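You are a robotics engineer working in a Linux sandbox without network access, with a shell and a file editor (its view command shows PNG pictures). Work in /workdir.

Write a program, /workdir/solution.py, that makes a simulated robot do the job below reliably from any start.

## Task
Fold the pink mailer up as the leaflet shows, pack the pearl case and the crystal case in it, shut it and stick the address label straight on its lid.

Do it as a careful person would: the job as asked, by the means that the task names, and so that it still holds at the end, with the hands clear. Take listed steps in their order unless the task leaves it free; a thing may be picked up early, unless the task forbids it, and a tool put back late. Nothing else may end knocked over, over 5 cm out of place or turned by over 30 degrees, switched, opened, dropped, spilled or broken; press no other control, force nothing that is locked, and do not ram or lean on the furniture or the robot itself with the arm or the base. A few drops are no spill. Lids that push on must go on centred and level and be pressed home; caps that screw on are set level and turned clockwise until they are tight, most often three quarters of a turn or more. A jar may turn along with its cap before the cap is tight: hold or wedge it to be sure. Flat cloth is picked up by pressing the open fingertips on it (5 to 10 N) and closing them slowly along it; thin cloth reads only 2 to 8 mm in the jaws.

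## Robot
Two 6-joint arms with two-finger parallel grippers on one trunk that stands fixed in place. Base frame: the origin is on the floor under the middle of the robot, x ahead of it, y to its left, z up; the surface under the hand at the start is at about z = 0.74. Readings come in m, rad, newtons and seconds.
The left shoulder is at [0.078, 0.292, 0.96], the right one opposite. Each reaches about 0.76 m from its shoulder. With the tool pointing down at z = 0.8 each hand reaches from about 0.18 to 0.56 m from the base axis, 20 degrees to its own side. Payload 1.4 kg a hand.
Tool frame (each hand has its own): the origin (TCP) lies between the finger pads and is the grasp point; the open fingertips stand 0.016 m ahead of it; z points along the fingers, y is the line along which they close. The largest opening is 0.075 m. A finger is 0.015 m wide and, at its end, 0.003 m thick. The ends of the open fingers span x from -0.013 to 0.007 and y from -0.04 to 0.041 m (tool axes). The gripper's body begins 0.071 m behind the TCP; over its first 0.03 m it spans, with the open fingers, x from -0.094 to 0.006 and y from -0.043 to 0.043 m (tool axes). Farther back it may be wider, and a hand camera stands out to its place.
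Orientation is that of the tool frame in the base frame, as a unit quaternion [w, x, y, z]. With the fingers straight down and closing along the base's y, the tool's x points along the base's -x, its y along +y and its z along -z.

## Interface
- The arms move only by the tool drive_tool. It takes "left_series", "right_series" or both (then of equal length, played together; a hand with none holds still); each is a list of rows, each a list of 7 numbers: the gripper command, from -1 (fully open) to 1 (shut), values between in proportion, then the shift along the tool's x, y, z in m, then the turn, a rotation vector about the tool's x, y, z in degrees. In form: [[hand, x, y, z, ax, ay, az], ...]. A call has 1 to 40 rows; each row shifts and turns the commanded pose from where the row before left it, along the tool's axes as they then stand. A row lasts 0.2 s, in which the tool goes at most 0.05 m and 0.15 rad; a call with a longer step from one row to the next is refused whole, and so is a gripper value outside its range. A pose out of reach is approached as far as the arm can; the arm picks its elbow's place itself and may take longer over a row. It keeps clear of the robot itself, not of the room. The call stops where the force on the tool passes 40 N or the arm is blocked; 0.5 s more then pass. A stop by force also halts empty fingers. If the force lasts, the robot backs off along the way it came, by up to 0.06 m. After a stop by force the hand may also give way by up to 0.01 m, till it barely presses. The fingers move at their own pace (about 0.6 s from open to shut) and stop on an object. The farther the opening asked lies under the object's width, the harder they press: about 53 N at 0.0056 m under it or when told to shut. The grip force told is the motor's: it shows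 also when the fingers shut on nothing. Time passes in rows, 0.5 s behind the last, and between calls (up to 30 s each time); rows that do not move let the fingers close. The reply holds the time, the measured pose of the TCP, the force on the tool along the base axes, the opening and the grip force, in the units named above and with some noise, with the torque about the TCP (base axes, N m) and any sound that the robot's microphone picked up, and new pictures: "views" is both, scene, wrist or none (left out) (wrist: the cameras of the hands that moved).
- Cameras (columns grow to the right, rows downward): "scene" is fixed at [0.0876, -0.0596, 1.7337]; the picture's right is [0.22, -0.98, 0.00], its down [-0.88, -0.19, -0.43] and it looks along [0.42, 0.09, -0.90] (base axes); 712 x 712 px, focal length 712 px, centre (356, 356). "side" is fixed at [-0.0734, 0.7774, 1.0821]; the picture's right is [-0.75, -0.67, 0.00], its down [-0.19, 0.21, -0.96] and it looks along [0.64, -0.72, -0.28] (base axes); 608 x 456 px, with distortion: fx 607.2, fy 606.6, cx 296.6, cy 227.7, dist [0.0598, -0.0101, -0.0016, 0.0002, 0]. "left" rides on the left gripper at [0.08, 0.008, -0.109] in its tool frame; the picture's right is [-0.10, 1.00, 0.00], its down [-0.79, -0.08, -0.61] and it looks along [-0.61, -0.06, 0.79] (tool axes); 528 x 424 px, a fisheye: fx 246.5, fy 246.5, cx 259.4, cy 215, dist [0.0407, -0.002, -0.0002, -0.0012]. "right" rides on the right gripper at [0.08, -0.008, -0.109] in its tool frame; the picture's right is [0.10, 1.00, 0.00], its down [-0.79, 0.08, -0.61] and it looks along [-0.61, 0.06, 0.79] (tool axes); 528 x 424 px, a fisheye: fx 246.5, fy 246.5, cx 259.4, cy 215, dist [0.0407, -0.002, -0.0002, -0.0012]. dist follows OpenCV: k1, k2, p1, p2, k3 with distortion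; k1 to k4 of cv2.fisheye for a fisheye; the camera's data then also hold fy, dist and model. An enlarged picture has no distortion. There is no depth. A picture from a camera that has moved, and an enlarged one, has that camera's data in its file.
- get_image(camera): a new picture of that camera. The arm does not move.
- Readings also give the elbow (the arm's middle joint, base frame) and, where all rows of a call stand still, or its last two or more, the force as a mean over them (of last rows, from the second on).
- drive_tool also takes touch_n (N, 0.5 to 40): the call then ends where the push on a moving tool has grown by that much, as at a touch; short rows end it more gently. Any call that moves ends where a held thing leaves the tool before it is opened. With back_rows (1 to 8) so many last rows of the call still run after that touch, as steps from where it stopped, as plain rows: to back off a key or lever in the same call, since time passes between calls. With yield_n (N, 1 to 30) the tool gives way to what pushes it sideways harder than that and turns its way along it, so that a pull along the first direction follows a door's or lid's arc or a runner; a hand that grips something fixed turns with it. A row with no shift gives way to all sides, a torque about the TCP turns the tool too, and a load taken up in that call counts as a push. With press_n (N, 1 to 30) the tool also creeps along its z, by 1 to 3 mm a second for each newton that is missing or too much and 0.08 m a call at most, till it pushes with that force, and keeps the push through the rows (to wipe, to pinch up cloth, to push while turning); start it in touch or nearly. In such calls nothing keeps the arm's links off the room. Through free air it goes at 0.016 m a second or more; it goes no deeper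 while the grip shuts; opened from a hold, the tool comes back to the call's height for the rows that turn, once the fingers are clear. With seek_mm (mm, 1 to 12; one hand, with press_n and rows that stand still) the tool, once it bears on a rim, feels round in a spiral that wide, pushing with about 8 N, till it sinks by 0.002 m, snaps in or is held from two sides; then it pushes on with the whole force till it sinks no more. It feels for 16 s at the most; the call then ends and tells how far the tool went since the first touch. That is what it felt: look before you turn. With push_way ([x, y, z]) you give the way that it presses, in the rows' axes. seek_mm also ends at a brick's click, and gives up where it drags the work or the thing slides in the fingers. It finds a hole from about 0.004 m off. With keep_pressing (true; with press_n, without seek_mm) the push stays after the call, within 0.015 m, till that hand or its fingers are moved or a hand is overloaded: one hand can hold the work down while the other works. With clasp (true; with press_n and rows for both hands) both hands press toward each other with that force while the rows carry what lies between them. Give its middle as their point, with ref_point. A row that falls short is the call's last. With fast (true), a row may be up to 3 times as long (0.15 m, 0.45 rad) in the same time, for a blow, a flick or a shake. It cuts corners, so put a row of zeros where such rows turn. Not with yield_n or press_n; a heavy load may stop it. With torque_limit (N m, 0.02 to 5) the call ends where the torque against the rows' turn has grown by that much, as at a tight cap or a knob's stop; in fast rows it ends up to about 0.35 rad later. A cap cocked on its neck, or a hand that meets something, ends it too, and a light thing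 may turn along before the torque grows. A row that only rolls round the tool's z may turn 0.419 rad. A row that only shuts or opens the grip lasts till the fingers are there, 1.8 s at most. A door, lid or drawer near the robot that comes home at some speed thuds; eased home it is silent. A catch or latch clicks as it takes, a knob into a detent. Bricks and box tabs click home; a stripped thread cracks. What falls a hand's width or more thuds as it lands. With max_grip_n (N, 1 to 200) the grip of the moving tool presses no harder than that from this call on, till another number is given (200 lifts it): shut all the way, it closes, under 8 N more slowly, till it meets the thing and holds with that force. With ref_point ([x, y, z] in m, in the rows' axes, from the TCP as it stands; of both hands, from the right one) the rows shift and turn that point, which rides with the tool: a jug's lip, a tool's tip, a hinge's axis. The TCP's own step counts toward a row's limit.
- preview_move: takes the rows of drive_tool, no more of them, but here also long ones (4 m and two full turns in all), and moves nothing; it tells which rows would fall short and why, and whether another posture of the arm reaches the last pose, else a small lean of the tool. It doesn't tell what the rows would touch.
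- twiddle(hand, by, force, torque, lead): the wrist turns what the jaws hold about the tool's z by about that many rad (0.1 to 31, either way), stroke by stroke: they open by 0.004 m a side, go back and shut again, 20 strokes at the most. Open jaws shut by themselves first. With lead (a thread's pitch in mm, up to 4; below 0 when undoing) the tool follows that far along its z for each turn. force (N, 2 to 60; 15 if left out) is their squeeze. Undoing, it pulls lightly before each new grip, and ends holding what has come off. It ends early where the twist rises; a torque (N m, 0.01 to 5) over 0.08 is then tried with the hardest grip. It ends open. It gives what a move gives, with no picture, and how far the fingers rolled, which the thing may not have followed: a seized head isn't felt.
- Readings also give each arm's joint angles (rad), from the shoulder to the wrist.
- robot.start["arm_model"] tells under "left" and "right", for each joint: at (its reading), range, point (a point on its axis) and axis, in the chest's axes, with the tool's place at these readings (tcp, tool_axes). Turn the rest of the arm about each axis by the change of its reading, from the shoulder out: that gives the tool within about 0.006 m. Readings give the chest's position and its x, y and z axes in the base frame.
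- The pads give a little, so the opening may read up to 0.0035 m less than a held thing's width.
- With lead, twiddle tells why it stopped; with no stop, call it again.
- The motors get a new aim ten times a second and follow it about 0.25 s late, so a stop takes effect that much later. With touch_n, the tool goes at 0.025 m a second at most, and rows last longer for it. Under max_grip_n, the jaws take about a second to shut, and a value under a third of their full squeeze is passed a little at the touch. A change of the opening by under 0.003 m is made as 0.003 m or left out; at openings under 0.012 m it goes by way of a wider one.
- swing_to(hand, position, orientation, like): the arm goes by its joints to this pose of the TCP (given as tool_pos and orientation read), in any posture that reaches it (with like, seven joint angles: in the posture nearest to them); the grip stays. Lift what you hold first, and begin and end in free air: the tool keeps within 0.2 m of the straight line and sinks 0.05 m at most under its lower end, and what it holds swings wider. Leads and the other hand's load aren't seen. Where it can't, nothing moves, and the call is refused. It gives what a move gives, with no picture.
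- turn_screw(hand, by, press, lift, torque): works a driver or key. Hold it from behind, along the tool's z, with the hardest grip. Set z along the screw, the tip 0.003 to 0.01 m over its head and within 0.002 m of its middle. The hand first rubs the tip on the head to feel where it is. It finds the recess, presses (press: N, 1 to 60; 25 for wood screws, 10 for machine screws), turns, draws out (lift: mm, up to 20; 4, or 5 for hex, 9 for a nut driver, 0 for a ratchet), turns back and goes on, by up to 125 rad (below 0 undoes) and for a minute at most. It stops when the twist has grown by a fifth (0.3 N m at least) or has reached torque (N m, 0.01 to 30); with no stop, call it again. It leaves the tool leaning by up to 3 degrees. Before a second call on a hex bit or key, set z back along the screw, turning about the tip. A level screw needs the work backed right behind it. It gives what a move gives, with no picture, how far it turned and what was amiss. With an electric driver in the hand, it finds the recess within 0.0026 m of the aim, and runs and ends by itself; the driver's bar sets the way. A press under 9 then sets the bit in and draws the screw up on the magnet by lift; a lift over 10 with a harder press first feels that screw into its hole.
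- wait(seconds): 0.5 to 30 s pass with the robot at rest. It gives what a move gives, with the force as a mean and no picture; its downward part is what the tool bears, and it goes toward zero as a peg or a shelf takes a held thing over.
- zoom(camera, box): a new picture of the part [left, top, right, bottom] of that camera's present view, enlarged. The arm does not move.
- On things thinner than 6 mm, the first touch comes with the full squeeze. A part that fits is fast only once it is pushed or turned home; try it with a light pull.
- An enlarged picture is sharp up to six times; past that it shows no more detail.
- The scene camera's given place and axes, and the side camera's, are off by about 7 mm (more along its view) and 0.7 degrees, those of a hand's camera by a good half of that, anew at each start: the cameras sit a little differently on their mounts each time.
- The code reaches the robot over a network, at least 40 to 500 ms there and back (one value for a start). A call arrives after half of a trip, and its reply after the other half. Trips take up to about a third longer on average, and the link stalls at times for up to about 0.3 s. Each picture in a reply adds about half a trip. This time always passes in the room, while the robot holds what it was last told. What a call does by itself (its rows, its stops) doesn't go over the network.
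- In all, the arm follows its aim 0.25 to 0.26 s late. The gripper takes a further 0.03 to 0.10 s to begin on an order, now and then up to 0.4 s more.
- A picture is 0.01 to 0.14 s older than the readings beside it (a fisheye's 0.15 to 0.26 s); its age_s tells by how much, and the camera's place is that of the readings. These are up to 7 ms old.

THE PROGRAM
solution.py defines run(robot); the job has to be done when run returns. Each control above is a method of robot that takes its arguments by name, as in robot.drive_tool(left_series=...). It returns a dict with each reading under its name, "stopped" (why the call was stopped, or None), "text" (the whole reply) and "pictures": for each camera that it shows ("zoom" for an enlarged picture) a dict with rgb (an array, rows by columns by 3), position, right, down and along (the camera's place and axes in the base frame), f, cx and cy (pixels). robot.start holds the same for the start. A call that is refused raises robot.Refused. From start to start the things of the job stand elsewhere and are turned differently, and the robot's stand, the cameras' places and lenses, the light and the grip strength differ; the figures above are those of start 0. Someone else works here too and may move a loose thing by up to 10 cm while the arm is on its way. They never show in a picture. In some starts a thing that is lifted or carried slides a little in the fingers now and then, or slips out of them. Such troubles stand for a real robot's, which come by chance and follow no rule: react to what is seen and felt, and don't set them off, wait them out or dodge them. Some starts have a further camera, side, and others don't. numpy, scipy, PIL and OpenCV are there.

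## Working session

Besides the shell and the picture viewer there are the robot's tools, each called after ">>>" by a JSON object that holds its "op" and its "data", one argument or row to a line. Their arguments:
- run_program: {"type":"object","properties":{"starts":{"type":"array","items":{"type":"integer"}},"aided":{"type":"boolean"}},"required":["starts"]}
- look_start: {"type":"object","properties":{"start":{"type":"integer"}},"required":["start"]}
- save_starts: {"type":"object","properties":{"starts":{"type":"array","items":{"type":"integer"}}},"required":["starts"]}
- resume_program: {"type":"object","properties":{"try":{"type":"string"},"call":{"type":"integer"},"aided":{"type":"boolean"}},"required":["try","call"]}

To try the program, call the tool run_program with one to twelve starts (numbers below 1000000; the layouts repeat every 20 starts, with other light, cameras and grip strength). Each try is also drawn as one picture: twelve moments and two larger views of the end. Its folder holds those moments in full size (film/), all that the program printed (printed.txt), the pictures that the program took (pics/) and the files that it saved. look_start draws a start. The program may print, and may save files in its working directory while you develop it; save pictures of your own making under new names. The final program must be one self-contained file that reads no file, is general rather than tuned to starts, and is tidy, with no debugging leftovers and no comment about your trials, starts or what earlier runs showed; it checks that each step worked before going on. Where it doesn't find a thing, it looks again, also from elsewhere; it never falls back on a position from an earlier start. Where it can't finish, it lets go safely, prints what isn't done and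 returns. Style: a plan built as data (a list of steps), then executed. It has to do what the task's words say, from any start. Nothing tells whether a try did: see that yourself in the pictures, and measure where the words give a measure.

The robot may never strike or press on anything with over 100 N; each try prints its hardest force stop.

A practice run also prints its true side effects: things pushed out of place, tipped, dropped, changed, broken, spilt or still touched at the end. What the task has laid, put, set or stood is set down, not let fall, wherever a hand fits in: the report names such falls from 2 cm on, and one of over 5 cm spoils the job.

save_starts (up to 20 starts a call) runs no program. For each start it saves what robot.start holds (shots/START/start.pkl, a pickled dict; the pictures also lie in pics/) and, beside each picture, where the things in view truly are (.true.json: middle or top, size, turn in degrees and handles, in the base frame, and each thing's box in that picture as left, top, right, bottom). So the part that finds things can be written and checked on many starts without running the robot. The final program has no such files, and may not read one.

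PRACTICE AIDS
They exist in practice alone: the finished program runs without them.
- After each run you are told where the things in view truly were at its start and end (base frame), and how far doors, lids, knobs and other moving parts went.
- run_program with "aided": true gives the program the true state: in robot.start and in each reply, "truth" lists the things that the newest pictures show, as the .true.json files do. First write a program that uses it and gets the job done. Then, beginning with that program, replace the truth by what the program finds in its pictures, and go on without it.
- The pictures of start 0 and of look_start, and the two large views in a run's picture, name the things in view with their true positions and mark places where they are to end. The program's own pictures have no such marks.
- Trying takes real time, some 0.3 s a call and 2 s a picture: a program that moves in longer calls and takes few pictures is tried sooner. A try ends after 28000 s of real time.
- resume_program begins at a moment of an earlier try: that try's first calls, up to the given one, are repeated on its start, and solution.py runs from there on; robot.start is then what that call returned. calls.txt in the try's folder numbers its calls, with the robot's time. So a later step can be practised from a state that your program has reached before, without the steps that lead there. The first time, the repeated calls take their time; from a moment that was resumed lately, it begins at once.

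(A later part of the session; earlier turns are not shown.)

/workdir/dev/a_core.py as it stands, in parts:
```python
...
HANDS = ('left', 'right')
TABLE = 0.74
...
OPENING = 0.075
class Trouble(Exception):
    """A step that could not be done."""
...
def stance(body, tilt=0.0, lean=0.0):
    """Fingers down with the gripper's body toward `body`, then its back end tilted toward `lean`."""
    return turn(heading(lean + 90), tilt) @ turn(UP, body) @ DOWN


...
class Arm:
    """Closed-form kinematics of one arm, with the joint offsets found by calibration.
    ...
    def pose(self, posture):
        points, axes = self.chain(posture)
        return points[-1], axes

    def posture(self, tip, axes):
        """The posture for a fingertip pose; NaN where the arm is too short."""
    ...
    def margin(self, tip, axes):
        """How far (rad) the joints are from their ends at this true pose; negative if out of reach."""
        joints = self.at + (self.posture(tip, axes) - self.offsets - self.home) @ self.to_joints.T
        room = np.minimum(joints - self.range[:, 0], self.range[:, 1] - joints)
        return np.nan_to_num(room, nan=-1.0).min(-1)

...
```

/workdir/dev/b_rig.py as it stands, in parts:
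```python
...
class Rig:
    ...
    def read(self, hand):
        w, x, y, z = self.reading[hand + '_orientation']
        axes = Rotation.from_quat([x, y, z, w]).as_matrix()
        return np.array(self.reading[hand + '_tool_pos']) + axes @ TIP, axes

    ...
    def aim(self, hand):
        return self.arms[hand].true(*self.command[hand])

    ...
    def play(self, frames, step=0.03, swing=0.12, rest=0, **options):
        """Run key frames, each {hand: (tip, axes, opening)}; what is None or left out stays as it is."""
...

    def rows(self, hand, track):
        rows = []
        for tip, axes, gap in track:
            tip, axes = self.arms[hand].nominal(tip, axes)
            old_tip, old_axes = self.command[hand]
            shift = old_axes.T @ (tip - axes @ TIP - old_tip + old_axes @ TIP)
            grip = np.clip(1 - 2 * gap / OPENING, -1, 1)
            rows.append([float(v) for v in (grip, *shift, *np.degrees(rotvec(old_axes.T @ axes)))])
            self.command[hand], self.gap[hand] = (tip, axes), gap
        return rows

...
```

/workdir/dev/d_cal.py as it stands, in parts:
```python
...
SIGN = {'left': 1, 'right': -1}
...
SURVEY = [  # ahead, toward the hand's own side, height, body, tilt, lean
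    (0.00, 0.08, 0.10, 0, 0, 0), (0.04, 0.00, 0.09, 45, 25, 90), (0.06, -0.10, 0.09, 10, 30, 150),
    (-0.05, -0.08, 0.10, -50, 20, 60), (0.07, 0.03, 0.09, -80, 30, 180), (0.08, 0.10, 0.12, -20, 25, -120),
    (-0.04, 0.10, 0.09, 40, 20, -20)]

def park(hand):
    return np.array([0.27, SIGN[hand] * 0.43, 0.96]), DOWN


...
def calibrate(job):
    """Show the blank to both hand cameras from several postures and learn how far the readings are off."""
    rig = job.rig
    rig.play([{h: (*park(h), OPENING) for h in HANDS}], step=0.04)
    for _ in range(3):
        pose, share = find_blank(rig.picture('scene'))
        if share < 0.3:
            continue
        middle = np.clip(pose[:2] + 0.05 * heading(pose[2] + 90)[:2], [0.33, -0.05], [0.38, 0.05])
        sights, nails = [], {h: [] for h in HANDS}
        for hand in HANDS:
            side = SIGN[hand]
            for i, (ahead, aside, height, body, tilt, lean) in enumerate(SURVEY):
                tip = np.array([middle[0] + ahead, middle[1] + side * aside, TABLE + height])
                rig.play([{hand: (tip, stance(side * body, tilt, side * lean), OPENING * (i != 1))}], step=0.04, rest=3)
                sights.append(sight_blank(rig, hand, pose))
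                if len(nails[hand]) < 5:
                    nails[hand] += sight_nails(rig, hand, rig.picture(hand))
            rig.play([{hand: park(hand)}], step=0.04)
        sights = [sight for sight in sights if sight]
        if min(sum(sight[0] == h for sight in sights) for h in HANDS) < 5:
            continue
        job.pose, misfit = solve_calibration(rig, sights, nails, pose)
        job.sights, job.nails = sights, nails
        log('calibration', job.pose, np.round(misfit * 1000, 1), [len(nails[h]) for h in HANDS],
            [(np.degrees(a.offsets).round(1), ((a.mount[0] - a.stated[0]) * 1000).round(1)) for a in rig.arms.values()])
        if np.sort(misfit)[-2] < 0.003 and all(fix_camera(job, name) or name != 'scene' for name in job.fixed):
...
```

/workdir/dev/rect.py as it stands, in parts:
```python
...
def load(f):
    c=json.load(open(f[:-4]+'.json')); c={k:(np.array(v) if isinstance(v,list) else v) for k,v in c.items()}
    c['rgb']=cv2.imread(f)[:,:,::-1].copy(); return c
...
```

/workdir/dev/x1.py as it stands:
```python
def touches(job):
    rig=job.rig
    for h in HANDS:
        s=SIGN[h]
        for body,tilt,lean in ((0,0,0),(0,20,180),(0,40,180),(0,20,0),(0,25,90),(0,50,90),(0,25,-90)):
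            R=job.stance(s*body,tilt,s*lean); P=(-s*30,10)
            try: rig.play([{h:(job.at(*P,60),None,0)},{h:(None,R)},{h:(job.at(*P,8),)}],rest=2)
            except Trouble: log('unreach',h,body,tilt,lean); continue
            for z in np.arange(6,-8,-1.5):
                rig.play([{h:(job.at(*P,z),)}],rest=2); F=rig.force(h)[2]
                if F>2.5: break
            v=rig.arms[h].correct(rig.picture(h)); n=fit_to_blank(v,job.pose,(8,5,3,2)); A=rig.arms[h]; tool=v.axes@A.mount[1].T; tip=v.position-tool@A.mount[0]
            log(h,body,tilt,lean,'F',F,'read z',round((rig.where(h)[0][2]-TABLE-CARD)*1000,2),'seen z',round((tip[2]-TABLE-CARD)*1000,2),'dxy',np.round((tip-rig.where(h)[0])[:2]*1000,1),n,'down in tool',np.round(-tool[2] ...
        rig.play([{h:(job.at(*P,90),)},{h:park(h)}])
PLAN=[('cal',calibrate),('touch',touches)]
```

```bash
cd /workdir/dev; python3 - <<'E'
s=open('b_rig.py').read()
s=s.replace('''    def rows(self, hand, track):''','''    def arc(self, hand, tip, axes, start=None):
        """Poses on the way to a pose when all joints turn evenly."""
        arm = self.arms[hand]
        begin, end = arm.posture(*(start or self.aim(hand))), arm.posture(np.asarray(tip, float), axes)
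        if np.isnan(end).any():
            raise Trouble(f'a pose lies out of the {hand} arm\\'s reach')
        count = int(np.abs(end - begin).max() / 0.09) + 1
        return list(zip(*arm.pose(begin + np.linspace(0, 1, count + 1)[1:, None] * (end - begin))))

    def travel(self, goals, rest=0):
        """Swing hands through free air to their goals, each (tip, axes) or (tip, axes, opening)."""
        ways = {h: [pose + tuple(goal[2:]) for pose in self.arc(h, *goal[:2])] for h, goal in goals.items()}
        frames = [{h: way[i] for h, way in ways.items() if i < len(way)} for i in range(max(map(len, ways.values())))]
        stop = self.play(frames, step=0.045, swing=0.145, rest=rest)
        if stop:
            raise Trouble(f'a hand was held up on its way: {stop}')

    def rows(self, hand, track):''')
open('b_rig.py','w').write(s)
s=open('d_cal.py').read()
s=s.replace("rig.play([{h: (*park(h), OPENING) for h in HANDS}], step=0.04)","rig.travel({h: (*park(h), OPENING) for h in HANDS})")
s=s.replace("rig.play([{hand: park(hand)}], step=0.04)","rig.travel({hand: park(hand)})")
s=s.replace("rig.play([{hand: (tip, stance(side * body, tilt, side * lean), OPENING * (i != 1))}], step=0.04, rest=3)","rig.travel({hand: (tip, stance(side * body, tilt, side * lean), OPENING * (i != 1))}, rest=3)")
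s=s.replace("(-0.04, 0.10, 0.09, 40, 20, -20)","(0.00, 0.10, 0.09, 40, 15, -70)").replace("np.array([0.27, SIGN[hand] * 0.43, 0.96])","np.array([0.30, SIGN[hand] * 0.43, 0.95])")
open('d_cal.py','w').write(s)
E
cat > off.py <<'E'
import glob,pickle,os
os.chdir('/workdir/dev')
exec(''.join(open(f).read() for f in sorted(glob.glob('[a-s]_*.py'))))
np.set_printoptions(precision=4,suppress=True,linewidth=220)
def log(*a): print(*a)
S0=pickle.load(open('/workdir/shots/0/start.pkl','rb'))
ARMS={h:Arm(S0['arm_model'][h],np.array([0,0,0.96])) for h in HANDS}
E
cat > t_reach.py <<'E'
from off import *
A=ARMS['left']
for m in ((0.33,-0.05),(0.33,0.05),(0.38,-0.05),(0.38,0.05)):
    print([round(float(A.margin(np.array([m[0]+a,m[1]+b,TABLE+h]),stance(bo,t,l))),2) for a,b,h,bo,t,l in SURVEY],A.margin(*park('left')))
print('left arm: max tilt per lean direction (0=back end away from robot, 90=left); best roll')
print('            ',list(range(0,360,45)))
for z in (0.745,0.80,0.88):
  for x in (0.25,0.33,0.42,0.52):
    for y in ((0.12,0,-0.12) if z<0.75 else (0,)):
        row=[]
        for lean in range(0,360,45):
            ok=[t for t in range(0,91,5) if max(A.margin(np.array([x,y,z]),stance(b,t,lean)) for b in (-120,-90,-45,0,45))>0.08]
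            row.append(f'{min(ok)}-{max(ok)}' if ok else '-')
        print(z,x,y,row)
E
python3 t_reach.py; ./bld x1.py
```

```text
[0.52, 0.61, 0.97, 0.46, 0.93, 0.11, 0.29] 0.2624743067845179
[0.63, 0.84, 1.13, 0.66, 1.09, 0.44, 0.45] 0.2624743067845179
[0.41, 0.67, 0.86, 0.18, 0.89, -1.0, 0.17] 0.2624743067845179
[0.55, 0.84, 1.12, 0.53, 1.14, 0.34, 0.37] 0.2624743067845179
left arm: max tilt per lean direction (0=back end away from robot, 90=left); best roll
             [0, 45, 90, 135, 180, 225, 270, 315]
0.745 0.25 0.12 ['0-50', '0-75', '0-80', '0-40', '0-80', '0-75', '0-55', '0-45']
0.745 0.25 0 ['0-45', '0-80', '0-70', '0-60', '0-80', '0-55', '0-35', '0-30']
0.745 0.25 -0.12 ['0-30', '0-80', '0-75', '0-75', '0-80', '0-25', '0-15', '0-15']
0.745 0.33 0.12 ['0-40', '0-60', '0-80', '0-55', '0-70', '0-80', '0-45', '0-35']
0.745 0.33 0 ['0-30', '0-65', '0-80', '0-65', '0-85', '0-60', '0-30', '0-20']
0.745 0.33 -0.12 ['0-10', '0-70', '0-80', '0-75', '0-90', '0-30', '0-10', '0-5']
0.745 0.42 0.12 ['0-25', '0-45', '0-80', '0-65', '0-70', '0-80', '0-40', '0-25']
0.745 0.42 0 ['0-15', '0-45', '0-85', '0-70', '0-80', '0-60', '0-15', '0-10']
0.745 0.42 -0.12 ['-', '-', '10-90', '5-80', '10-90', '-', '-', '-']
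0.745 0.52 0.12 ['0-10', '0-20', '0-80', '0-75', '0-75', '0-80', '0-20', '0-10']
0.745 0.52 0 ['-', '-', '10-90', '5-80', '10-85', '35-45', '-', '-']
0.745 0.52 -0.12 ['-', '-', '35-90', '25-90', '30-90', '-', '-', '-']
0.8 0.25 0 ['0-40', '0-80', '0-75', '0-65', '0-80', '0-50', '0-30', '0-25']
0.8 0.33 0 ['0-25', '0-65', '0-80', '0-70', '0-85', '0-55', '0-25', '0-20']
0.8 0.42 0 ['0-10', '0-40', '0-85', '0-75', '0-85', '0-60', '0-10', '0-5']
0.8 0.52 0 ['-', '-', '15-90', '10-85', '10-90', '-', '-', '-']
0.88 0.25 0 ['0-25', '0-75', '0-80', '0-75', '0-80', '0-40', '0-20', '0-15']
0.88 0.33 0 ['0-15', '0-55', '0-85', '0-80', '0-85', '0-45', '0-10', '0-10']
0.88 0.42 0 ['0-0', '0-15', '0-90', '0-85', '0-90', '0-50', '0-0', '0-0']
0.88 0.52 0 ['-', '-', '20-90', '15-90', '15-90', '-', '-', '-']
built 31474
```

```bash
cd /workdir && ls -la . dev runs 2>/dev/null | head -80
```

```text
.:
total 68
drwxr-xr-x  8 agent agent  4096 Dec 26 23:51 .
drwxr-xr-x 22 root  root   4096 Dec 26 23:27 ..
drwxr-xr-x  2 agent agent  4096 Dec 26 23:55 dev
drwxr-xr-x  2 agent agent  4096 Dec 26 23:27 pics
drwxr-xr-x 12 agent agent  4096 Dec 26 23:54 runs
drwxr-xr-x 22 agent agent  4096 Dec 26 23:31 shots
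-rw-r--r--  1 agent agent 31474 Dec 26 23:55 solution.py
drwxr-xr-x  3 agent agent  4096 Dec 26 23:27 start0
drwxr-xr-x  2 agent agent  4096 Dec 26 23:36 view

dev:
total 3312
drwxr-xr-x 2 agent agent    4096 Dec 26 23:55 .
drwxr-xr-x 8 agent agent    4096 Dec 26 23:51 ..
-rw-r--r-- 1 agent agent    8472 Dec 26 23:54 a_core.py
-rw-r--r-- 1 agent agent    2890 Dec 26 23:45 an1.py
-rw-r--r-- 1 agent agent    1592 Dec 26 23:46 an2.py
-rw-r--r-- 1 agent agent    1589 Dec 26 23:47 an3.py
-rw-r--r-- 1 agent agent    5482 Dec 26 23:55 b_rig.py
-rwxr-xr-x 1 agent agent     845 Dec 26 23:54 bld
-rw-r--r-- 1 agent agent    6622 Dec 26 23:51 c_flat.py
-rw-r--r-- 1 agent agent 3241971 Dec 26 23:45 cal.pkl
-rw-r--r-- 1 agent agent    6218 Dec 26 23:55 d_cal.py
-rw-r--r-- 1 agent agent    1064 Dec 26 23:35 e1.py
-rw-r--r-- 1 agent agent    1059 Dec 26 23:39 e2.py
-rw-r--r-- 1 agent agent    2530 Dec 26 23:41 e3.py
-rw-r--r-- 1 agent agent     564 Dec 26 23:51 e4.py
-rwxr-xr-x 1 agent agent     190 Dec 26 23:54 lg
-rw-r--r-- 1 agent agent    5201 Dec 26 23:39 lib0.py
-rwxr-xr-x 1 agent agent     148 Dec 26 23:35 mk
-rwxr-xr-x 1 agent agent    1079 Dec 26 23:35 mont
-rw-r--r-- 1 agent agent     327 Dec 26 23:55 off.py
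-rw-r--r-- 1 agent agent     730 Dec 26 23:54 p_job.py
-rw-r--r-- 1 agent agent    1003 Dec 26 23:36 rect.py
-rw-r--r-- 1 agent agent    1001 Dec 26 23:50 t_beam.py
-rw-r--r-- 1 agent agent     506 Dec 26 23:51 t_find.py
-rw-r--r-- 1 agent agent     548 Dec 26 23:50 t_kin.py
-rw-r--r-- 1 agent agent     755 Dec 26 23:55 t_reach.py
-rw-r--r-- 1 agent agent     392 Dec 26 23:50 t_tip.py
-rw-r--r-- 1 agent agent    6364 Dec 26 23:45 vis0.py
-rw-r--r-- 1 agent agent    1031 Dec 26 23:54 x1.py
-rw-r--r-- 1 agent agent    2898 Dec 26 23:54 y_dev.py

runs:
total 48
drwxr-xr-x 12 agent agent 4096 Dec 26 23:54 .
drwxr-xr-x  8 agent agent 4096 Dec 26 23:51 ..
drwxr-xr-x  4 agent agent 4096 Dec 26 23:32 002_start0
drwxr-xr-x  4 agent agent 4096 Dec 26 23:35 003_start0
drwxr-xr-x  4 agent agent 4096 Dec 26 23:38 004_start0
drwxr-xr-x  4 agent agent 4096 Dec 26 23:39 005_start0
drwxr-xr-x  4 agent agent 4096 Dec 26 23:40 006_start0
drwxr-xr-x  4 agent agent 4096 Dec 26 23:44 007_start14
drwxr-xr-x  4 agent agent 4096 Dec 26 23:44 007_start15
drwxr-xr-x  4 agent agent 4096 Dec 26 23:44 007_start16
drwxr-xr-x  4 agent agent 4096 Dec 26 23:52 008_start14
drwxr-xr-x  4 agent agent 4096 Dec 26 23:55 009_start15
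```

```bash
cd /workdir/dev && cat a_core.py b_rig.py
```

```text
"""Fold the pink mailer, pack the two cases in it, shut it and label it."""
import cv2
import numpy as np
from scipy.optimize import least_squares
from scipy.spatial.transform import Rotation

HANDS = ('left', 'right')
TABLE = 0.74
UP = np.array([0.0, 0.0, 1.0])
DOWN = np.diag([-1.0, 1.0, -1.0])
TIP = np.array([0.001, 0.0, 0.016])         # middle of the fingers' ends, tool frame
OPENING = 0.075


class Trouble(Exception):
    """A step that could not be done."""


# ---------------------------------------------------------------- small geometry

def rot(vector):
    return cv2.Rodrigues(np.asarray(vector, float))[0]


def rotvec(matrix):
    return Rotation.from_matrix(matrix).as_rotvec()


def turn(axis, degrees):
    return rot(np.radians(degrees) * np.asarray(axis, float))


def unit(vector):
    vector = np.asarray(vector, float)
    return vector / (np.linalg.norm(vector, axis=-1, keepdims=True) + 1e-12)


def heading(degrees):
    return np.array([np.cos(np.radians(degrees)), np.sin(np.radians(degrees)), 0.0])


def wrap(degrees, period=360.0):
    return (degrees + period / 2) % period - period / 2


def stance(body, tilt=0.0, lean=0.0):
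    """Fingers down with the gripper's body toward `body`, then its back end tilted toward `lean`."""
    return turn(heading(lean + 90), tilt) @ turn(UP, body) @ DOWN


def orthonormal(matrix):
    u, _, v = np.linalg.svd(matrix)
    return u @ v


# ---------------------------------------------------------------- arms

class Arm:
    """Closed-form kinematics of one arm, with the joint offsets found by calibration.

    A posture is (azimuth, upper arm's slope, forearm's slope, wrist's slope, side tilt, roll).
    """

    def __init__(self, model, chest):
        used = [0, 1, 3, 4, 5, 6]
        points = np.array(model['point'])[used] + chest
        axes = unit(np.array(model['axis'])[used])
        tool = orthonormal(np.array(model['tool_axes']).T)
        tcp = np.array(model['tcp']) + chest
        self.foot = np.r_[points[0, :2], points[1, 2]]
        wrist = points[5] + axes[5] * ((points[4] - points[5]) @ axes[5])
        self.lengths = np.linalg.norm(np.diff([self.foot, *points[1:4], wrist], axis=0), axis=1)
        self.hand = tool.T @ (tcp + tool @ TIP - wrist)
        self.home = self.posture(tcp + tool @ TIP, tool)
        across = heading(np.degrees(self.home[0]) + 90)
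        pitch = -np.sign(axes[1:4] @ across)
        slopes = np.diag([np.sign(axes[0, 2]), 0, 0, 0, 0, np.sign(axes[5] @ tool[:, 2])])
        slopes[1:4, 1:4] = np.tril(np.ones((3, 3))) * pitch
        tilted = turn(axes[4], 1.0) @ tool
        slopes[4, 4] = np.sign(self.posture(wrist + tilted @ self.hand, tilted)[4] - self.home[4])
        self.to_joints = np.linalg.inv(slopes)
        self.at = np.array(model['at'])[used]
        self.range = np.array(model['range'])[used]
        self.offsets = np.zeros(6)
        self.stated = self.mount = None     # the hand camera's place and axes in the tool frame: as given, as found

    def chain(self, posture):
        """Shoulder, elbow, wrist joint, wrist centre, fingertip, and the tool's axes."""
        g = np.asarray(posture, float)
        c, s = np.cos(g)[..., None], np.sin(g)[..., None]
        out = np.concatenate([c[..., 0, :], s[..., 0, :], 0 * c[..., 0, :]], -1)
        across = np.cross(UP, out)
        points = [self.foot + self.lengths[0] * out]
        for i in (1, 2, 3):
            along = c[..., i, :] * out + s[..., i, :] * UP
            points.append(points[-1] + self.lengths[i] * along)
        z = c[..., 4, :] * along + s[..., 4, :] * across
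        x0 = s[..., 3, :] * out - c[..., 3, :] * UP
        x = c[..., 5, :] * x0 + s[..., 5, :] * np.cross(z, x0)
        axes = np.stack([x, np.cross(z, x), z], -1)
        return points + [points[-1] + axes @ self.hand], axes

    def pose(self, posture):
        points, axes = self.chain(posture)
        return points[-1], axes

    def posture(self, tip, axes):
        """The posture for a fingertip pose; NaN where the arm is too short."""
        wrist = tip - axes @ self.hand - self.foot
        out = unit(wrist * [1, 1, 0])
        z = axes[..., 2]
        slope = np.arctan2(z[..., 2], (z * out).sum(-1))
        tilt = np.arcsin(np.clip((z * np.cross(UP, out)).sum(-1), -1, 1))
        x0 = np.sin(slope)[..., None] * out - np.cos(slope)[..., None] * UP
        roll = np.arctan2((axes[..., 0] * np.cross(z, x0)).sum(-1), (axes[..., 0] * x0).sum(-1))
        r0, upper, fore, link = self.lengths
        r = (wrist * out).sum(-1) - r0 - link * np.cos(slope)
        h = wrist[..., 2] - link * np.sin(slope)
        d = np.hypot(r, h)
        with np.errstate(invalid='ignore'):
            first = np.arctan2(h, r) + np.arccos((upper ** 2 + d ** 2 - fore ** 2) / (2 * upper * d))
            second = np.arctan2(h, r) - np.arccos((fore ** 2 + d ** 2 - upper ** 2) / (2 * fore * d))
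        return np.stack([np.arctan2(out[..., 1], out[..., 0]), first, second, slope, tilt, roll], -1)

    def margin(self, tip, axes):
        """How far (rad) the joints are from their ends at this true pose; negative if out of reach."""
        joints = self.at + (self.posture(tip, axes) - self.offsets - self.home) @ self.to_joints.T
        room = np.minimum(joints - self.range[:, 0], self.range[:, 1] - joints)
        return np.nan_to_num(room, nan=-1.0).min(-1)

    def true(self, tip, axes):
        return self.pose(self.posture(tip, axes) + self.offsets)

    def nominal(self, tip, axes):
        return self.pose(self.posture(tip, axes) - self.offsets)

    def tool_under(self, view):
        """The fingertip pose that was read when this hand's camera took the view."""
        axes = view.axes @ self.stated[1].T
        return view.position - axes @ self.stated[0], axes

    def correct(self, view):
        """Put this hand's view where the camera truly was."""
        tip, axes = self.true(*self.tool_under(view))
        view.position, view.axes = tip + axes @ self.mount[0], axes @ self.mount[1]
        return view


# ---------------------------------------------------------------- cameras

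class View:
    """A picture with its camera's pose and lens."""

    def __init__(self, picture):
        self.rgb = picture['rgb']
        self.position = np.array(picture['position'], float)
        self.axes = orthonormal(np.array([picture['right'], picture['down'], picture['along']], float).T)
        self.focal = np.array([picture['f'], picture.get('fy', picture['f'])], float)
        self.centre = np.array([picture['cx'], picture['cy']], float)
        self.model = picture.get('model')
        self.dist = picture.get('dist')

    def lens(self, local):
        """Pixels of points that are given in the camera's frame."""
        if self.model == 'fisheye':
            radius = np.hypot(local[..., 0], local[..., 1])
            angle = np.arctan2(radius, local[..., 2])
            bent = angle * (1 + sum(k * angle ** (2 * i + 2) for i, k in enumerate(self.dist)))
            flat = local[..., :2] * (bent / np.maximum(radius, 1e-9))[..., None]
        else:
            flat = local[..., :2] / np.maximum(local[..., 2:], 1e-3)
            if self.model:
                k1, k2, p1, p2, k3 = self.dist
                a, b = flat[..., 0], flat[..., 1]
                r2 = np.minimum(a * a + b * b, 1.5)
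                gain = 1 + k1 * r2 + k2 * r2 ** 2 + k3 * r2 ** 3
                flat = np.stack([a * gain + 2 * p1 * a * b + p2 * (r2 + 2 * a * a),
                                 b * gain + p1 * (r2 + 2 * b * b) + 2 * p2 * a * b], -1)
        return flat * self.focal + self.centre

    def project(self, points):
        return self.lens((np.asarray(points) - self.position) @ self.axes)

    def sample(self, image, pixels):
        flat = np.clip(pixels - 0.5, -9, 9999).astype(np.float32)
        return cv2.remap(image, flat[..., 0], flat[..., 1], cv2.INTER_LINEAR, borderValue=0)

    def inside(self, pixels, border=4):
        size = np.array(self.rgb.shape[1::-1])
        return ((pixels > border) & (pixels < size - border)).all(-1)

    def plan(self, centre, half, pixel, height):
        """The picture as seen from straight above on a level plane; rows go along x, columns along y."""
        steps = np.arange(-half, half + pixel / 2, pixel)
        grid = np.stack(np.broadcast_arrays(centre[0] + steps[:, None], centre[1] + steps[None], height), -1)
        return self.sample(self.rgb, self.project(grid)), grid


# ---------------------------------------------------------------- moving the arms

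class Rig:
    """Moves the fingertips through true poses and keeps track of the commands."""

    def __init__(self, robot):
        self.robot = robot
        self.reading = {}
        self.note(robot.start)
        chest = np.array([0.0, 0.0, robot.start['chest position'][2]])
        self.arms = {h: Arm(robot.start['arm_model'][h], chest) for h in HANDS}
        self.command = {h: self.read(h) for h in HANDS}
        self.gap = {h: self.reading[h + '_finger_gap'] for h in HANDS}
        for h, arm in self.arms.items():
            view, (tip, axes) = View(robot.start['pictures'][h]), self.read(h)
            arm.stated = arm.mount = (axes.T @ (view.position - tip), axes.T @ view.axes)

    def note(self, reply):
        self.reading.update({k: v for k, v in reply.items() if k != 'pictures'})
        return reply

    def read(self, hand):
        w, x, y, z = self.reading[hand + '_orientation']
        axes = Rotation.from_quat([x, y, z, w]).as_matrix()
        return np.array(self.reading[hand + '_tool_pos']) + axes @ TIP, axes

    def where(self, hand):
        return self.arms[hand].true(*self.read(hand))

    def aim(self, hand):
        return self.arms[hand].true(*self.command[hand])

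    def force(self, hand):
        return np.array(self.reading[hand + '_ft_force'])

    def sweep(self, frames, step, swing):
        """One pose and opening a row for each hand that the frames name."""
        hands = [h for h in HANDS if any(h in frame for frame in frames)]
        now = {h: (*self.aim(h), self.gap[h]) for h in hands}
        tracks = {h: [] for h in hands}
        for frame in frames:
            legs = {}
            for h in hands:
                goal = tuple(frame.get(h, ())) + (None,) * 3
                goal = tuple(old if new is None else new for old, new in zip(now[h], goal))
                legs[h] = (np.asarray(goal[0], float) - now[h][0], rotvec(goal[1] @ now[h][1].T), goal)
            count = max([frame.get('rows', 1)] + [
                int(np.ceil(max(np.linalg.norm(shift) / frame.get('step', step), np.linalg.norm(spin) / swing) - 1e-6))
                for shift, spin, _ in legs.values()])
            for h, (shift, spin, goal) in legs.items():
                tracks[h] += [(now[h][0] + shift * i / count, rot(spin * i / count) @ now[h][1], goal[2])
                              for i in range(1, count + 1)]
                now[h] = tracks[h][-1]
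        return tracks

    def play(self, frames, step=0.03, swing=0.12, rest=0, **options):
        """Run key frames, each {hand: (tip, axes, opening)}; what is None or left out stays as it is."""
        tracks = self.sweep(list(frames) + ([{'rows': rest}] if rest else []), step, swing)
        for h, track in tracks.items():
            if self.arms[h].margin(np.array([t[0] for t in track]), np.array([t[1] for t in track])).min() < 0.004:
                raise Trouble(f'a pose lies out of the {h} arm\'s reach')
        for first in range(0, len(next(iter(tracks.values()))), 40):
            series = {h + '_series': self.rows(h, track[first:first + 40]) for h, track in tracks.items()}
            reply = self.note(self.robot.drive_tool(**series, **options))
            short = 'approached as far as' in reply['text']
            for h in tracks:
                if reply['stopped'] or h + ' hand out of reach' in reply['text']:
                    self.command[h] = self.read(h)
            if reply['stopped'] or short:
                return reply['stopped'] or 'fell short'
        return None

    def arc(self, hand, tip, axes, start=None):
        """Poses on the way to a pose when all joints turn evenly."""
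        arm = self.arms[hand]
        begin, end = arm.posture(*(start or self.aim(hand))), arm.posture(np.asarray(tip, float), axes)
        if np.isnan(end).any():
            raise Trouble(f'a pose lies out of the {hand} arm\'s reach')
        count = int(np.abs(end - begin).max() / 0.09) + 1
        return list(zip(*arm.pose(begin + np.linspace(0, 1, count + 1)[1:, None] * (end - begin))))

    def travel(self, goals, rest=0):
        """Swing hands through free air to their goals, each (tip, axes) or (tip, axes, opening)."""
        ways = {h: [pose + tuple(goal[2:]) for pose in self.arc(h, *goal[:2])] for h, goal in goals.items()}
        frames = [{h: way[i] for h, way in ways.items() if i < len(way)} for i in range(max(map(len, ways.values())))]
        stop = self.play(frames, step=0.045, swing=0.145, rest=rest)
        if stop:
            raise Trouble(f'a hand was held up on its way: {stop}')

    def rows(self, hand, track):
        rows = []
        for tip, axes, gap in track:
            tip, axes = self.arms[hand].nominal(tip, axes)
            old_tip, old_axes = self.command[hand]
            shift = old_axes.T @ (tip - axes @ TIP - old_tip + old_axes @ TIP)
            grip = np.clip(1 - 2 * gap / OPENING, -1, 1)
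            rows.append([float(v) for v in (grip, *shift, *np.degrees(rotvec(old_axes.T @ axes)))])
            self.command[hand], self.gap[hand] = (tip, axes), gap
        return rows

    def picture(self, camera):
        return View(self.robot.get_image(camera=camera)['pictures'][camera])

    def enlarge(self, camera, pixel, half):
        box = [int(round(v)) for v in (*(pixel - half), *(pixel + half))]
        return View(self.robot.zoom(camera=camera, box=box)['pictures']['zoom'])
```

```bash
cd /workdir/dev && cat c_flat.py d_cal.py p_job.py
```

```text
# ---------------------------------------------------------------- the flat blank in pictures

def mirrored(half):
    return np.array(half + [(-x, y) for x, y in half[::-1] if x]) / 1000


EAR = [(89.4, 54.7), (133, 54.7), (137, 58.7), (137, 88.8), (112.3, 103), (89.4, 104.7)]
WING = [(82.4, 108), (90, 109.5), (98, 113.5), (104.5, 119), (115, 131), (127.7, 151), (127.7, 185.3), (82.4, 201)]
TUCK = [(77.5, 207), (77.5, 233), (75.5, 241.5), (70.5, 249), (63.5, 253.3), (55.5, 254.7)]
NOTCH = [(0, -95.3), (5.5, -96.8), (9.5, -100.8), (11, -106.3)]
OUTLINE = mirrored(
    NOTCH + [(89.4, -106.3)] + [(x, -y) for x, y in EAR[:0:-1]]
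    + [(92, -54.7), (92, -53), (146.7, -53), (146.7, -49.7), (204.7, -46.6), (204.7, -37.5), (207, -36),
       (207, 36), (204.7, 37.5), (204.7, 46.6), (146.7, 49.7), (146.7, 53), (92, 53), (92, 54.7)]
    + EAR[1:] + [(89.4, 106.3), (82.4, 106.3)] + WING + [(82.4, 207)] + TUCK)
SLOTS = [np.array([(x + a, y + b) for a, b in ((-2.1, -11), (-2.1, 11), (2.1, 11), (2.1, -11))]) / 1000
         for x in (-86.3, 86.3) for y in (-27.3, 27.3)]
CARD = 0.0016


def edge_points(polygons, step=0.004):
    """Points along the edges of level polygons, and the edges' directions."""
    points, directions = [], []
    for polygon in polygons:
        for a, b in zip(polygon, np.roll(polygon, -1, 0)):
            length = np.linalg.norm(b - a)
            if length > 0.007:
                along = np.arange(0.002, length - 0.0015, step)
                along += (length - along[-1] - along[0]) / 2
                points += list(a + along[:, None] * (b - a) / length)
                directions += [(b - a) / length] * len(along)
    return np.c_[points, np.zeros(len(points))], np.c_[directions, np.zeros(len(points))]


def blank_edges():
    points, directions = edge_points([OUTLINE] + SLOTS)
    x, y = np.abs(points[:, 0]), np.abs(points[:, 1])
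    clear = (x < 0.206) & ~((np.abs(y - 0.054) < 0.0015) & (x < 0.137))
    return points[clear] + CARD * UP, directions[clear]


def placed(pose):
    """Origin and axes of something that lies on the table at (x, y, turn in degrees)."""
    return np.array([pose[0], pose[1], TABLE]), turn(UP, pose[2])


def pinkness(rgb):
    """1 on the mailer's card and 0 elsewhere, whatever the light."""
    smooth = cv2.GaussianBlur(rgb.astype(np.float32), (0, 0), 0.7)
    red, green, blue = np.moveaxis(smooth, -1, 0)
    tint = (red + blue - 2 * green) / (red + green + blue + 120)
    card = tint[(red > 110) & (tint > 0.05)]
    level = 0.5 * np.median(card) if card.size > 100 else 0.05
    return np.clip(tint / level - 0.5, 0, 1) * np.clip((red - 55) / 40, 0, 1), smooth


def find_blank(view):
    """The pose of the flat blank that best covers the pink in the picture, and the share that is seen."""
    pixel = 0.005
    plan, grid = view.plan((0.35, 0.0), 0.55, pixel, TABLE)
    pink, smooth = pinkness(plan)
    wood = (smooth[..., 0] > 1.2 * smooth[..., 1]) & (smooth[..., 2] < 0.85 * smooth[..., 1])
    score = (pink - 0.15 - wood * (1 - pink)).astype(np.float32)
    best = (-np.inf,)
    for angle in range(-180, 180, 3):
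        shape = np.zeros((111, 111), np.float32)
        corners = OUTLINE @ turn(UP, angle)[:2, :2].T / pixel + 55
        cv2.fillPoly(shape, [np.round(corners[:, ::-1] * 16).astype(np.int32)], 1.0, cv2.LINE_8, 4)
        _, top, _, (column, row) = cv2.minMaxLoc(cv2.matchTemplate(score, shape, cv2.TM_CCORR))
        best = max(best, (top / shape.sum(), *grid[row + 55, column + 55, :2], angle))
    return np.array(best[1:]), best[0]


def fit_to_blank(view, pose, reaches=(30, 20, 12, 8, 5, 3, 3, 2)):
    """Shift and turn the view's camera till the flat blank's edges fit. Returns how many edge points do."""
    origin, axes = placed(pose)
    points, directions = blank_edges()
    points, directions = origin + points @ axes.T, directions @ axes.T
    pink, smooth = pinkness(view.rgb)
    light = 0.4 * smooth[..., 0] + 0.6 * smooth[..., 2]
    dark = (smooth[..., 0] < 60).astype(np.float32)
    pivot = view.position + view.axes[:, 2] * (view.position[2] - TABLE) * 0.8
    for reach in reaches:
        pixels = view.project(points)
        tangent = unit(view.project(points + 0.001 * directions) - pixels)
        normal = np.c_[-tangent[:, 1], tangent[:, 0]]
        stride = max(0.25, reach / 20)
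        k = int(round(max(1.0, reach / 8) / stride))
        offsets = np.arange(-int(reach / stride) - 2 * k, int(reach / stride) + 2 * k + 1) * stride
        lines = pixels[:, None] + offsets[:, None] * normal[:, None]
        p, b, d = (view.sample(image, lines) for image in (pink, light, dark))
        offsets = offsets[2 * k:-2 * k]
        step = (p[:, :-4 * k] + p[:, k:-3 * k] - p[:, 3 * k:-k] - p[:, 4 * k:]) / 2
        if reach <= 5:
            merit = (b[:, k:-3 * k] - b[:, 3 * k:-k]) / (b[:, :-4 * k] + 20) * (step > 0.25) / 0.08
        else:
            merit = step * (1 - np.maximum(d[:, 4 * k:], d[:, 3 * k:-k])) * (1 - 0.3 * np.abs(offsets) / reach) / 0.4
        miss, good = peaks(merit, offsets)
        good &= view.inside(pixels) & ((points - view.position) @ view.axes[:, 2] > 0.02)
        if good.sum() < 15:
            return 0
        slopes = []
        for nudge in np.eye(6) * 1e-4:
            moved = (points[good] - pivot - nudge[:3]) @ rot(nudge[3:]) + pivot
            slopes.append(((view.project(moved) - pixels[good]) * normal[good]).sum(1) / 1e-4)
        prior = np.diag([2500.0] * 3 + [100.0] * 3) * (10 if reach > 8 else 1)
        change, left = robust_step(np.array(slopes).T, miss[good], max(0.35, reach / 6), prior)
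        view.position = pivot + rot(change[3:]) @ (view.position - pivot) + change[:3]
        view.axes = rot(change[3:]) @ view.axes
        pivot = pivot + change[:3]
    return int((np.abs(left) < 0.7).sum())


def peaks(merit, offsets):
    """Where each row of merits is highest, and whether that is a true peak above 1."""
    top = merit.argmax(1)
    inner = np.clip(top, 1, merit.shape[1] - 2)
    a, b, c = (merit[np.arange(len(top)), inner + i] for i in (-1, 0, 1))
    fine = np.clip(0.5 * (a - c) / (a - 2 * b + c - 1e-9), -1, 1)
    return offsets[inner] + fine * (offsets[1] - offsets[0]), (b > 1) & (top == inner)


def robust_step(slopes, miss, scale, prior, pull=0.0):
    change = np.zeros(slopes.shape[1])
    for widen in (3, 3, 2, 1, 1, 1, 1):
        weight = 1 / (1 + ((miss - slopes @ change) / (scale * widen)) ** 2) ** 2 / scale ** 2
        change = np.linalg.solve(slopes.T @ (slopes * weight[:, None]) + prior, slopes.T @ (weight * miss) + pull)
    return change, miss - slopes @ change


# ---------------------------------------------------------------- calibration on the blank

SIGN = {'left': 1, 'right': -1}
NAIL = np.array([0.0045, 0.0013, -0.0003])  # the fingertip's corner that a hand camera sees, from TIP
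SURVEY = [  # ahead, toward the hand's own side, height, body, tilt, lean
    (0.00, 0.08, 0.10, 0, 0, 0), (0.04, 0.00, 0.09, 45, 25, 90), (0.06, -0.10, 0.09, 10, 30, 150),
    (-0.05, -0.08, 0.10, -50, 20, 60), (0.07, 0.03, 0.09, -80, 30, 180), (0.08, 0.10, 0.12, -20, 25, -120),
    (0.00, 0.10, 0.09, 40, 15, -70)]


def park(hand):
    return np.array([0.30, SIGN[hand] * 0.43, 0.95]), DOWN


def nail_pixel(view):
    """Where the dark finger that enters an enlarged picture from below ends."""
    red = cv2.GaussianBlur(view.rgb[..., 0], (0, 0), 1.5)
    height, width = red.shape
    ground = np.median(red[:height // 4])
    finger = np.percentile(red[-height // 8:], 10)
    _, labels = cv2.connectedComponents((red < (ground + finger) / 2).astype(np.uint8))
    found = np.bincount(labels[-1], minlength=2)[1:]
    if not found.any() or ground < 1.5 * finger + 10:
        return None
    rows, columns = np.nonzero(labels == found.argmax() + 1)
    top = rows.min()
    end = columns[rows == top + int(view.focal[0] * 0.005)]
    if top < 5 or not 0.008 < (np.ptp(end) + 1) / view.focal[0] < 0.045:
        return None
    return np.array([end.mean() + 0.5, top])


def sight_nails(rig, hand, view):
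    """Rays from the hand's camera to the corners of its fingertips: (point in the tool frame, ray)."""
    tip, axes = rig.read(hand)
    gap = rig.reading[hand + '_finger_gap']
    rays = []
    for side in ((-1, 1) if gap > 0.01 else (0,)):
        corner = NAIL * [1, side, 1] + [0, side * gap / 2, 0]
        close = rig.enlarge(hand, view.project(tip + axes @ (corner - [0, 0, 0.002])), 24)
        pixel = nail_pixel(close)
        if pixel is not None:
            rays.append((corner, unit(np.r_[(pixel - close.centre) / close.focal, 1])))
    return rays


def sight_blank(rig, hand, pose):
    """The arm's posture as read, and its camera's pose in the blank's frame as seen."""
    view = rig.picture(hand)
    arm = rig.arms[hand]
    posture = arm.posture(*arm.tool_under(view))
    arm.correct(view)
    if fit_to_blank(view, pose) < 70:
        return None
    origin, axes = placed(pose)
    return hand, posture, axes.T @ (view.position - origin), axes.T @ view.axes


def solve_calibration(rig, sights, nails, pose):
    """Fit joint offsets, camera mounts and the blank's pose to the sights. Returns the pose and each misfit."""
    def unpack(x):
        for i, hand in enumerate(HANDS):
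            arm, own = rig.arms[hand], x[12 * i:12 * i + 12]
            arm.offsets = own[:6]
            arm.mount = (arm.stated[0] + own[6:9], rot(own[9:]) @ arm.stated[1])
        return pose + x[24:] * [1, 1, 57.3]

    def misfit(x):
        origin, axes = placed(unpack(x))
        errors = []
        for hand, posture, position, camera in sights:
            arm = rig.arms[hand]
            tip, tool = arm.pose(posture + arm.offsets)
            seen = axes @ camera @ arm.mount[1].T
            errors += [(origin + axes @ position - seen @ arm.mount[0] - tip) / 0.0008, rotvec(seen @ tool.T) / 0.003]
        for hand in HANDS:
            position, camera = rig.arms[hand].mount
            errors += [(unit((corner - position) @ camera) - ray) / 0.001 for corner, ray in nails[hand]]
        spread = np.r_[np.tile([0.03, 0.03, 0.03, 0.06, 0.05, 0.08] + [0.005] * 3 + [0.005] * 3, 2), 0.02, 0.02, 0.03]
        return np.concatenate(errors + [x / spread])

    fit = least_squares(misfit, np.zeros(27), loss='soft_l1', f_scale=1.5, x_scale=0.01)
    return unpack(fit.x), np.linalg.norm(fit.fun[:6 * len(sights)].reshape(-1, 6)[:, :3], axis=1) * 0.0008


def calibrate(job):
    """Show the blank to both hand cameras from several postures and learn how far the readings are off."""
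    rig = job.rig
    rig.travel({h: (*park(h), OPENING) for h in HANDS})
    for _ in range(3):
        pose, share = find_blank(rig.picture('scene'))
        if share < 0.3:
            continue
        middle = np.clip(pose[:2] + 0.05 * heading(pose[2] + 90)[:2], [0.33, -0.05], [0.38, 0.05])
        sights, nails = [], {h: [] for h in HANDS}
        for hand in HANDS:
            side = SIGN[hand]
            for i, (ahead, aside, height, body, tilt, lean) in enumerate(SURVEY):
                tip = np.array([middle[0] + ahead, middle[1] + side * aside, TABLE + height])
                rig.travel({hand: (tip, stance(side * body, tilt, side * lean), OPENING * (i != 1))}, rest=3)
                sights.append(sight_blank(rig, hand, pose))
                if len(nails[hand]) < 5:
                    nails[hand] += sight_nails(rig, hand, rig.picture(hand))
            rig.travel({hand: park(hand)})
        sights = [sight for sight in sights if sight]
        if min(sum(sight[0] == h for sight in sights) for h in HANDS) < 5:
            continue
        job.pose, misfit = solve_calibration(rig, sights, nails, pose)
        job.sights, job.nails = sights, nails
        log('calibration', job.pose, np.round(misfit * 1000, 1), [len(nails[h]) for h in HANDS],
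            [(np.degrees(a.offsets).round(1), ((a.mount[0] - a.stated[0]) * 1000).round(1)) for a in rig.arms.values()])
        if np.sort(misfit)[-2] < 0.003 and all(fix_camera(job, name) or name != 'scene' for name in job.fixed):
            return
    raise Trouble('the flat mailer was not found')


def fix_camera(job, name):
    """Find a fixed camera's true pose from where it shows the blank."""
    view = job.rig.picture(name)
    if name == 'scene':
        view = job.rig.enlarge(name, view.project(placed(job.pose)[0] + 0.07 * heading(job.pose[2] + 90)),
                               0.25 * view.focal[0] / np.linalg.norm(view.position - placed(job.pose)[0]))
    stated = view.position
    count = fit_to_blank(view, job.pose, (45, 30, 20, 12, 8, 5, 3, 3, 2))
    log('camera', name, count, view.position - stated)
    job.fixed[name] = (view.position, view.axes) if count > 90 and np.linalg.norm(view.position - stated) < 0.06 else None
    return job.fixed[name] is not None


# ---------------------------------------------------------------- the job

class Job:
    """What is known about the robot and the things."""

    def __init__(self, robot):
        self.rig = Rig(robot)
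        self.fixed = {name: None for name in robot.start['pictures'] if name not in HANDS}
        self.pose = None

    def at(self, x, y, z=0.0):
        """A point given in mm in the mailer's frame."""
        origin, axes = placed(self.pose)
        return origin + axes @ np.array([x, y, z]) / 1000

    def stance(self, body, tilt=0.0, lean=0.0):
        """A stance whose directions are counted from the mailer's y, toward its left."""
        return stance(self.pose[2] + 90 + body, tilt, self.pose[2] + 90 + lean)
```

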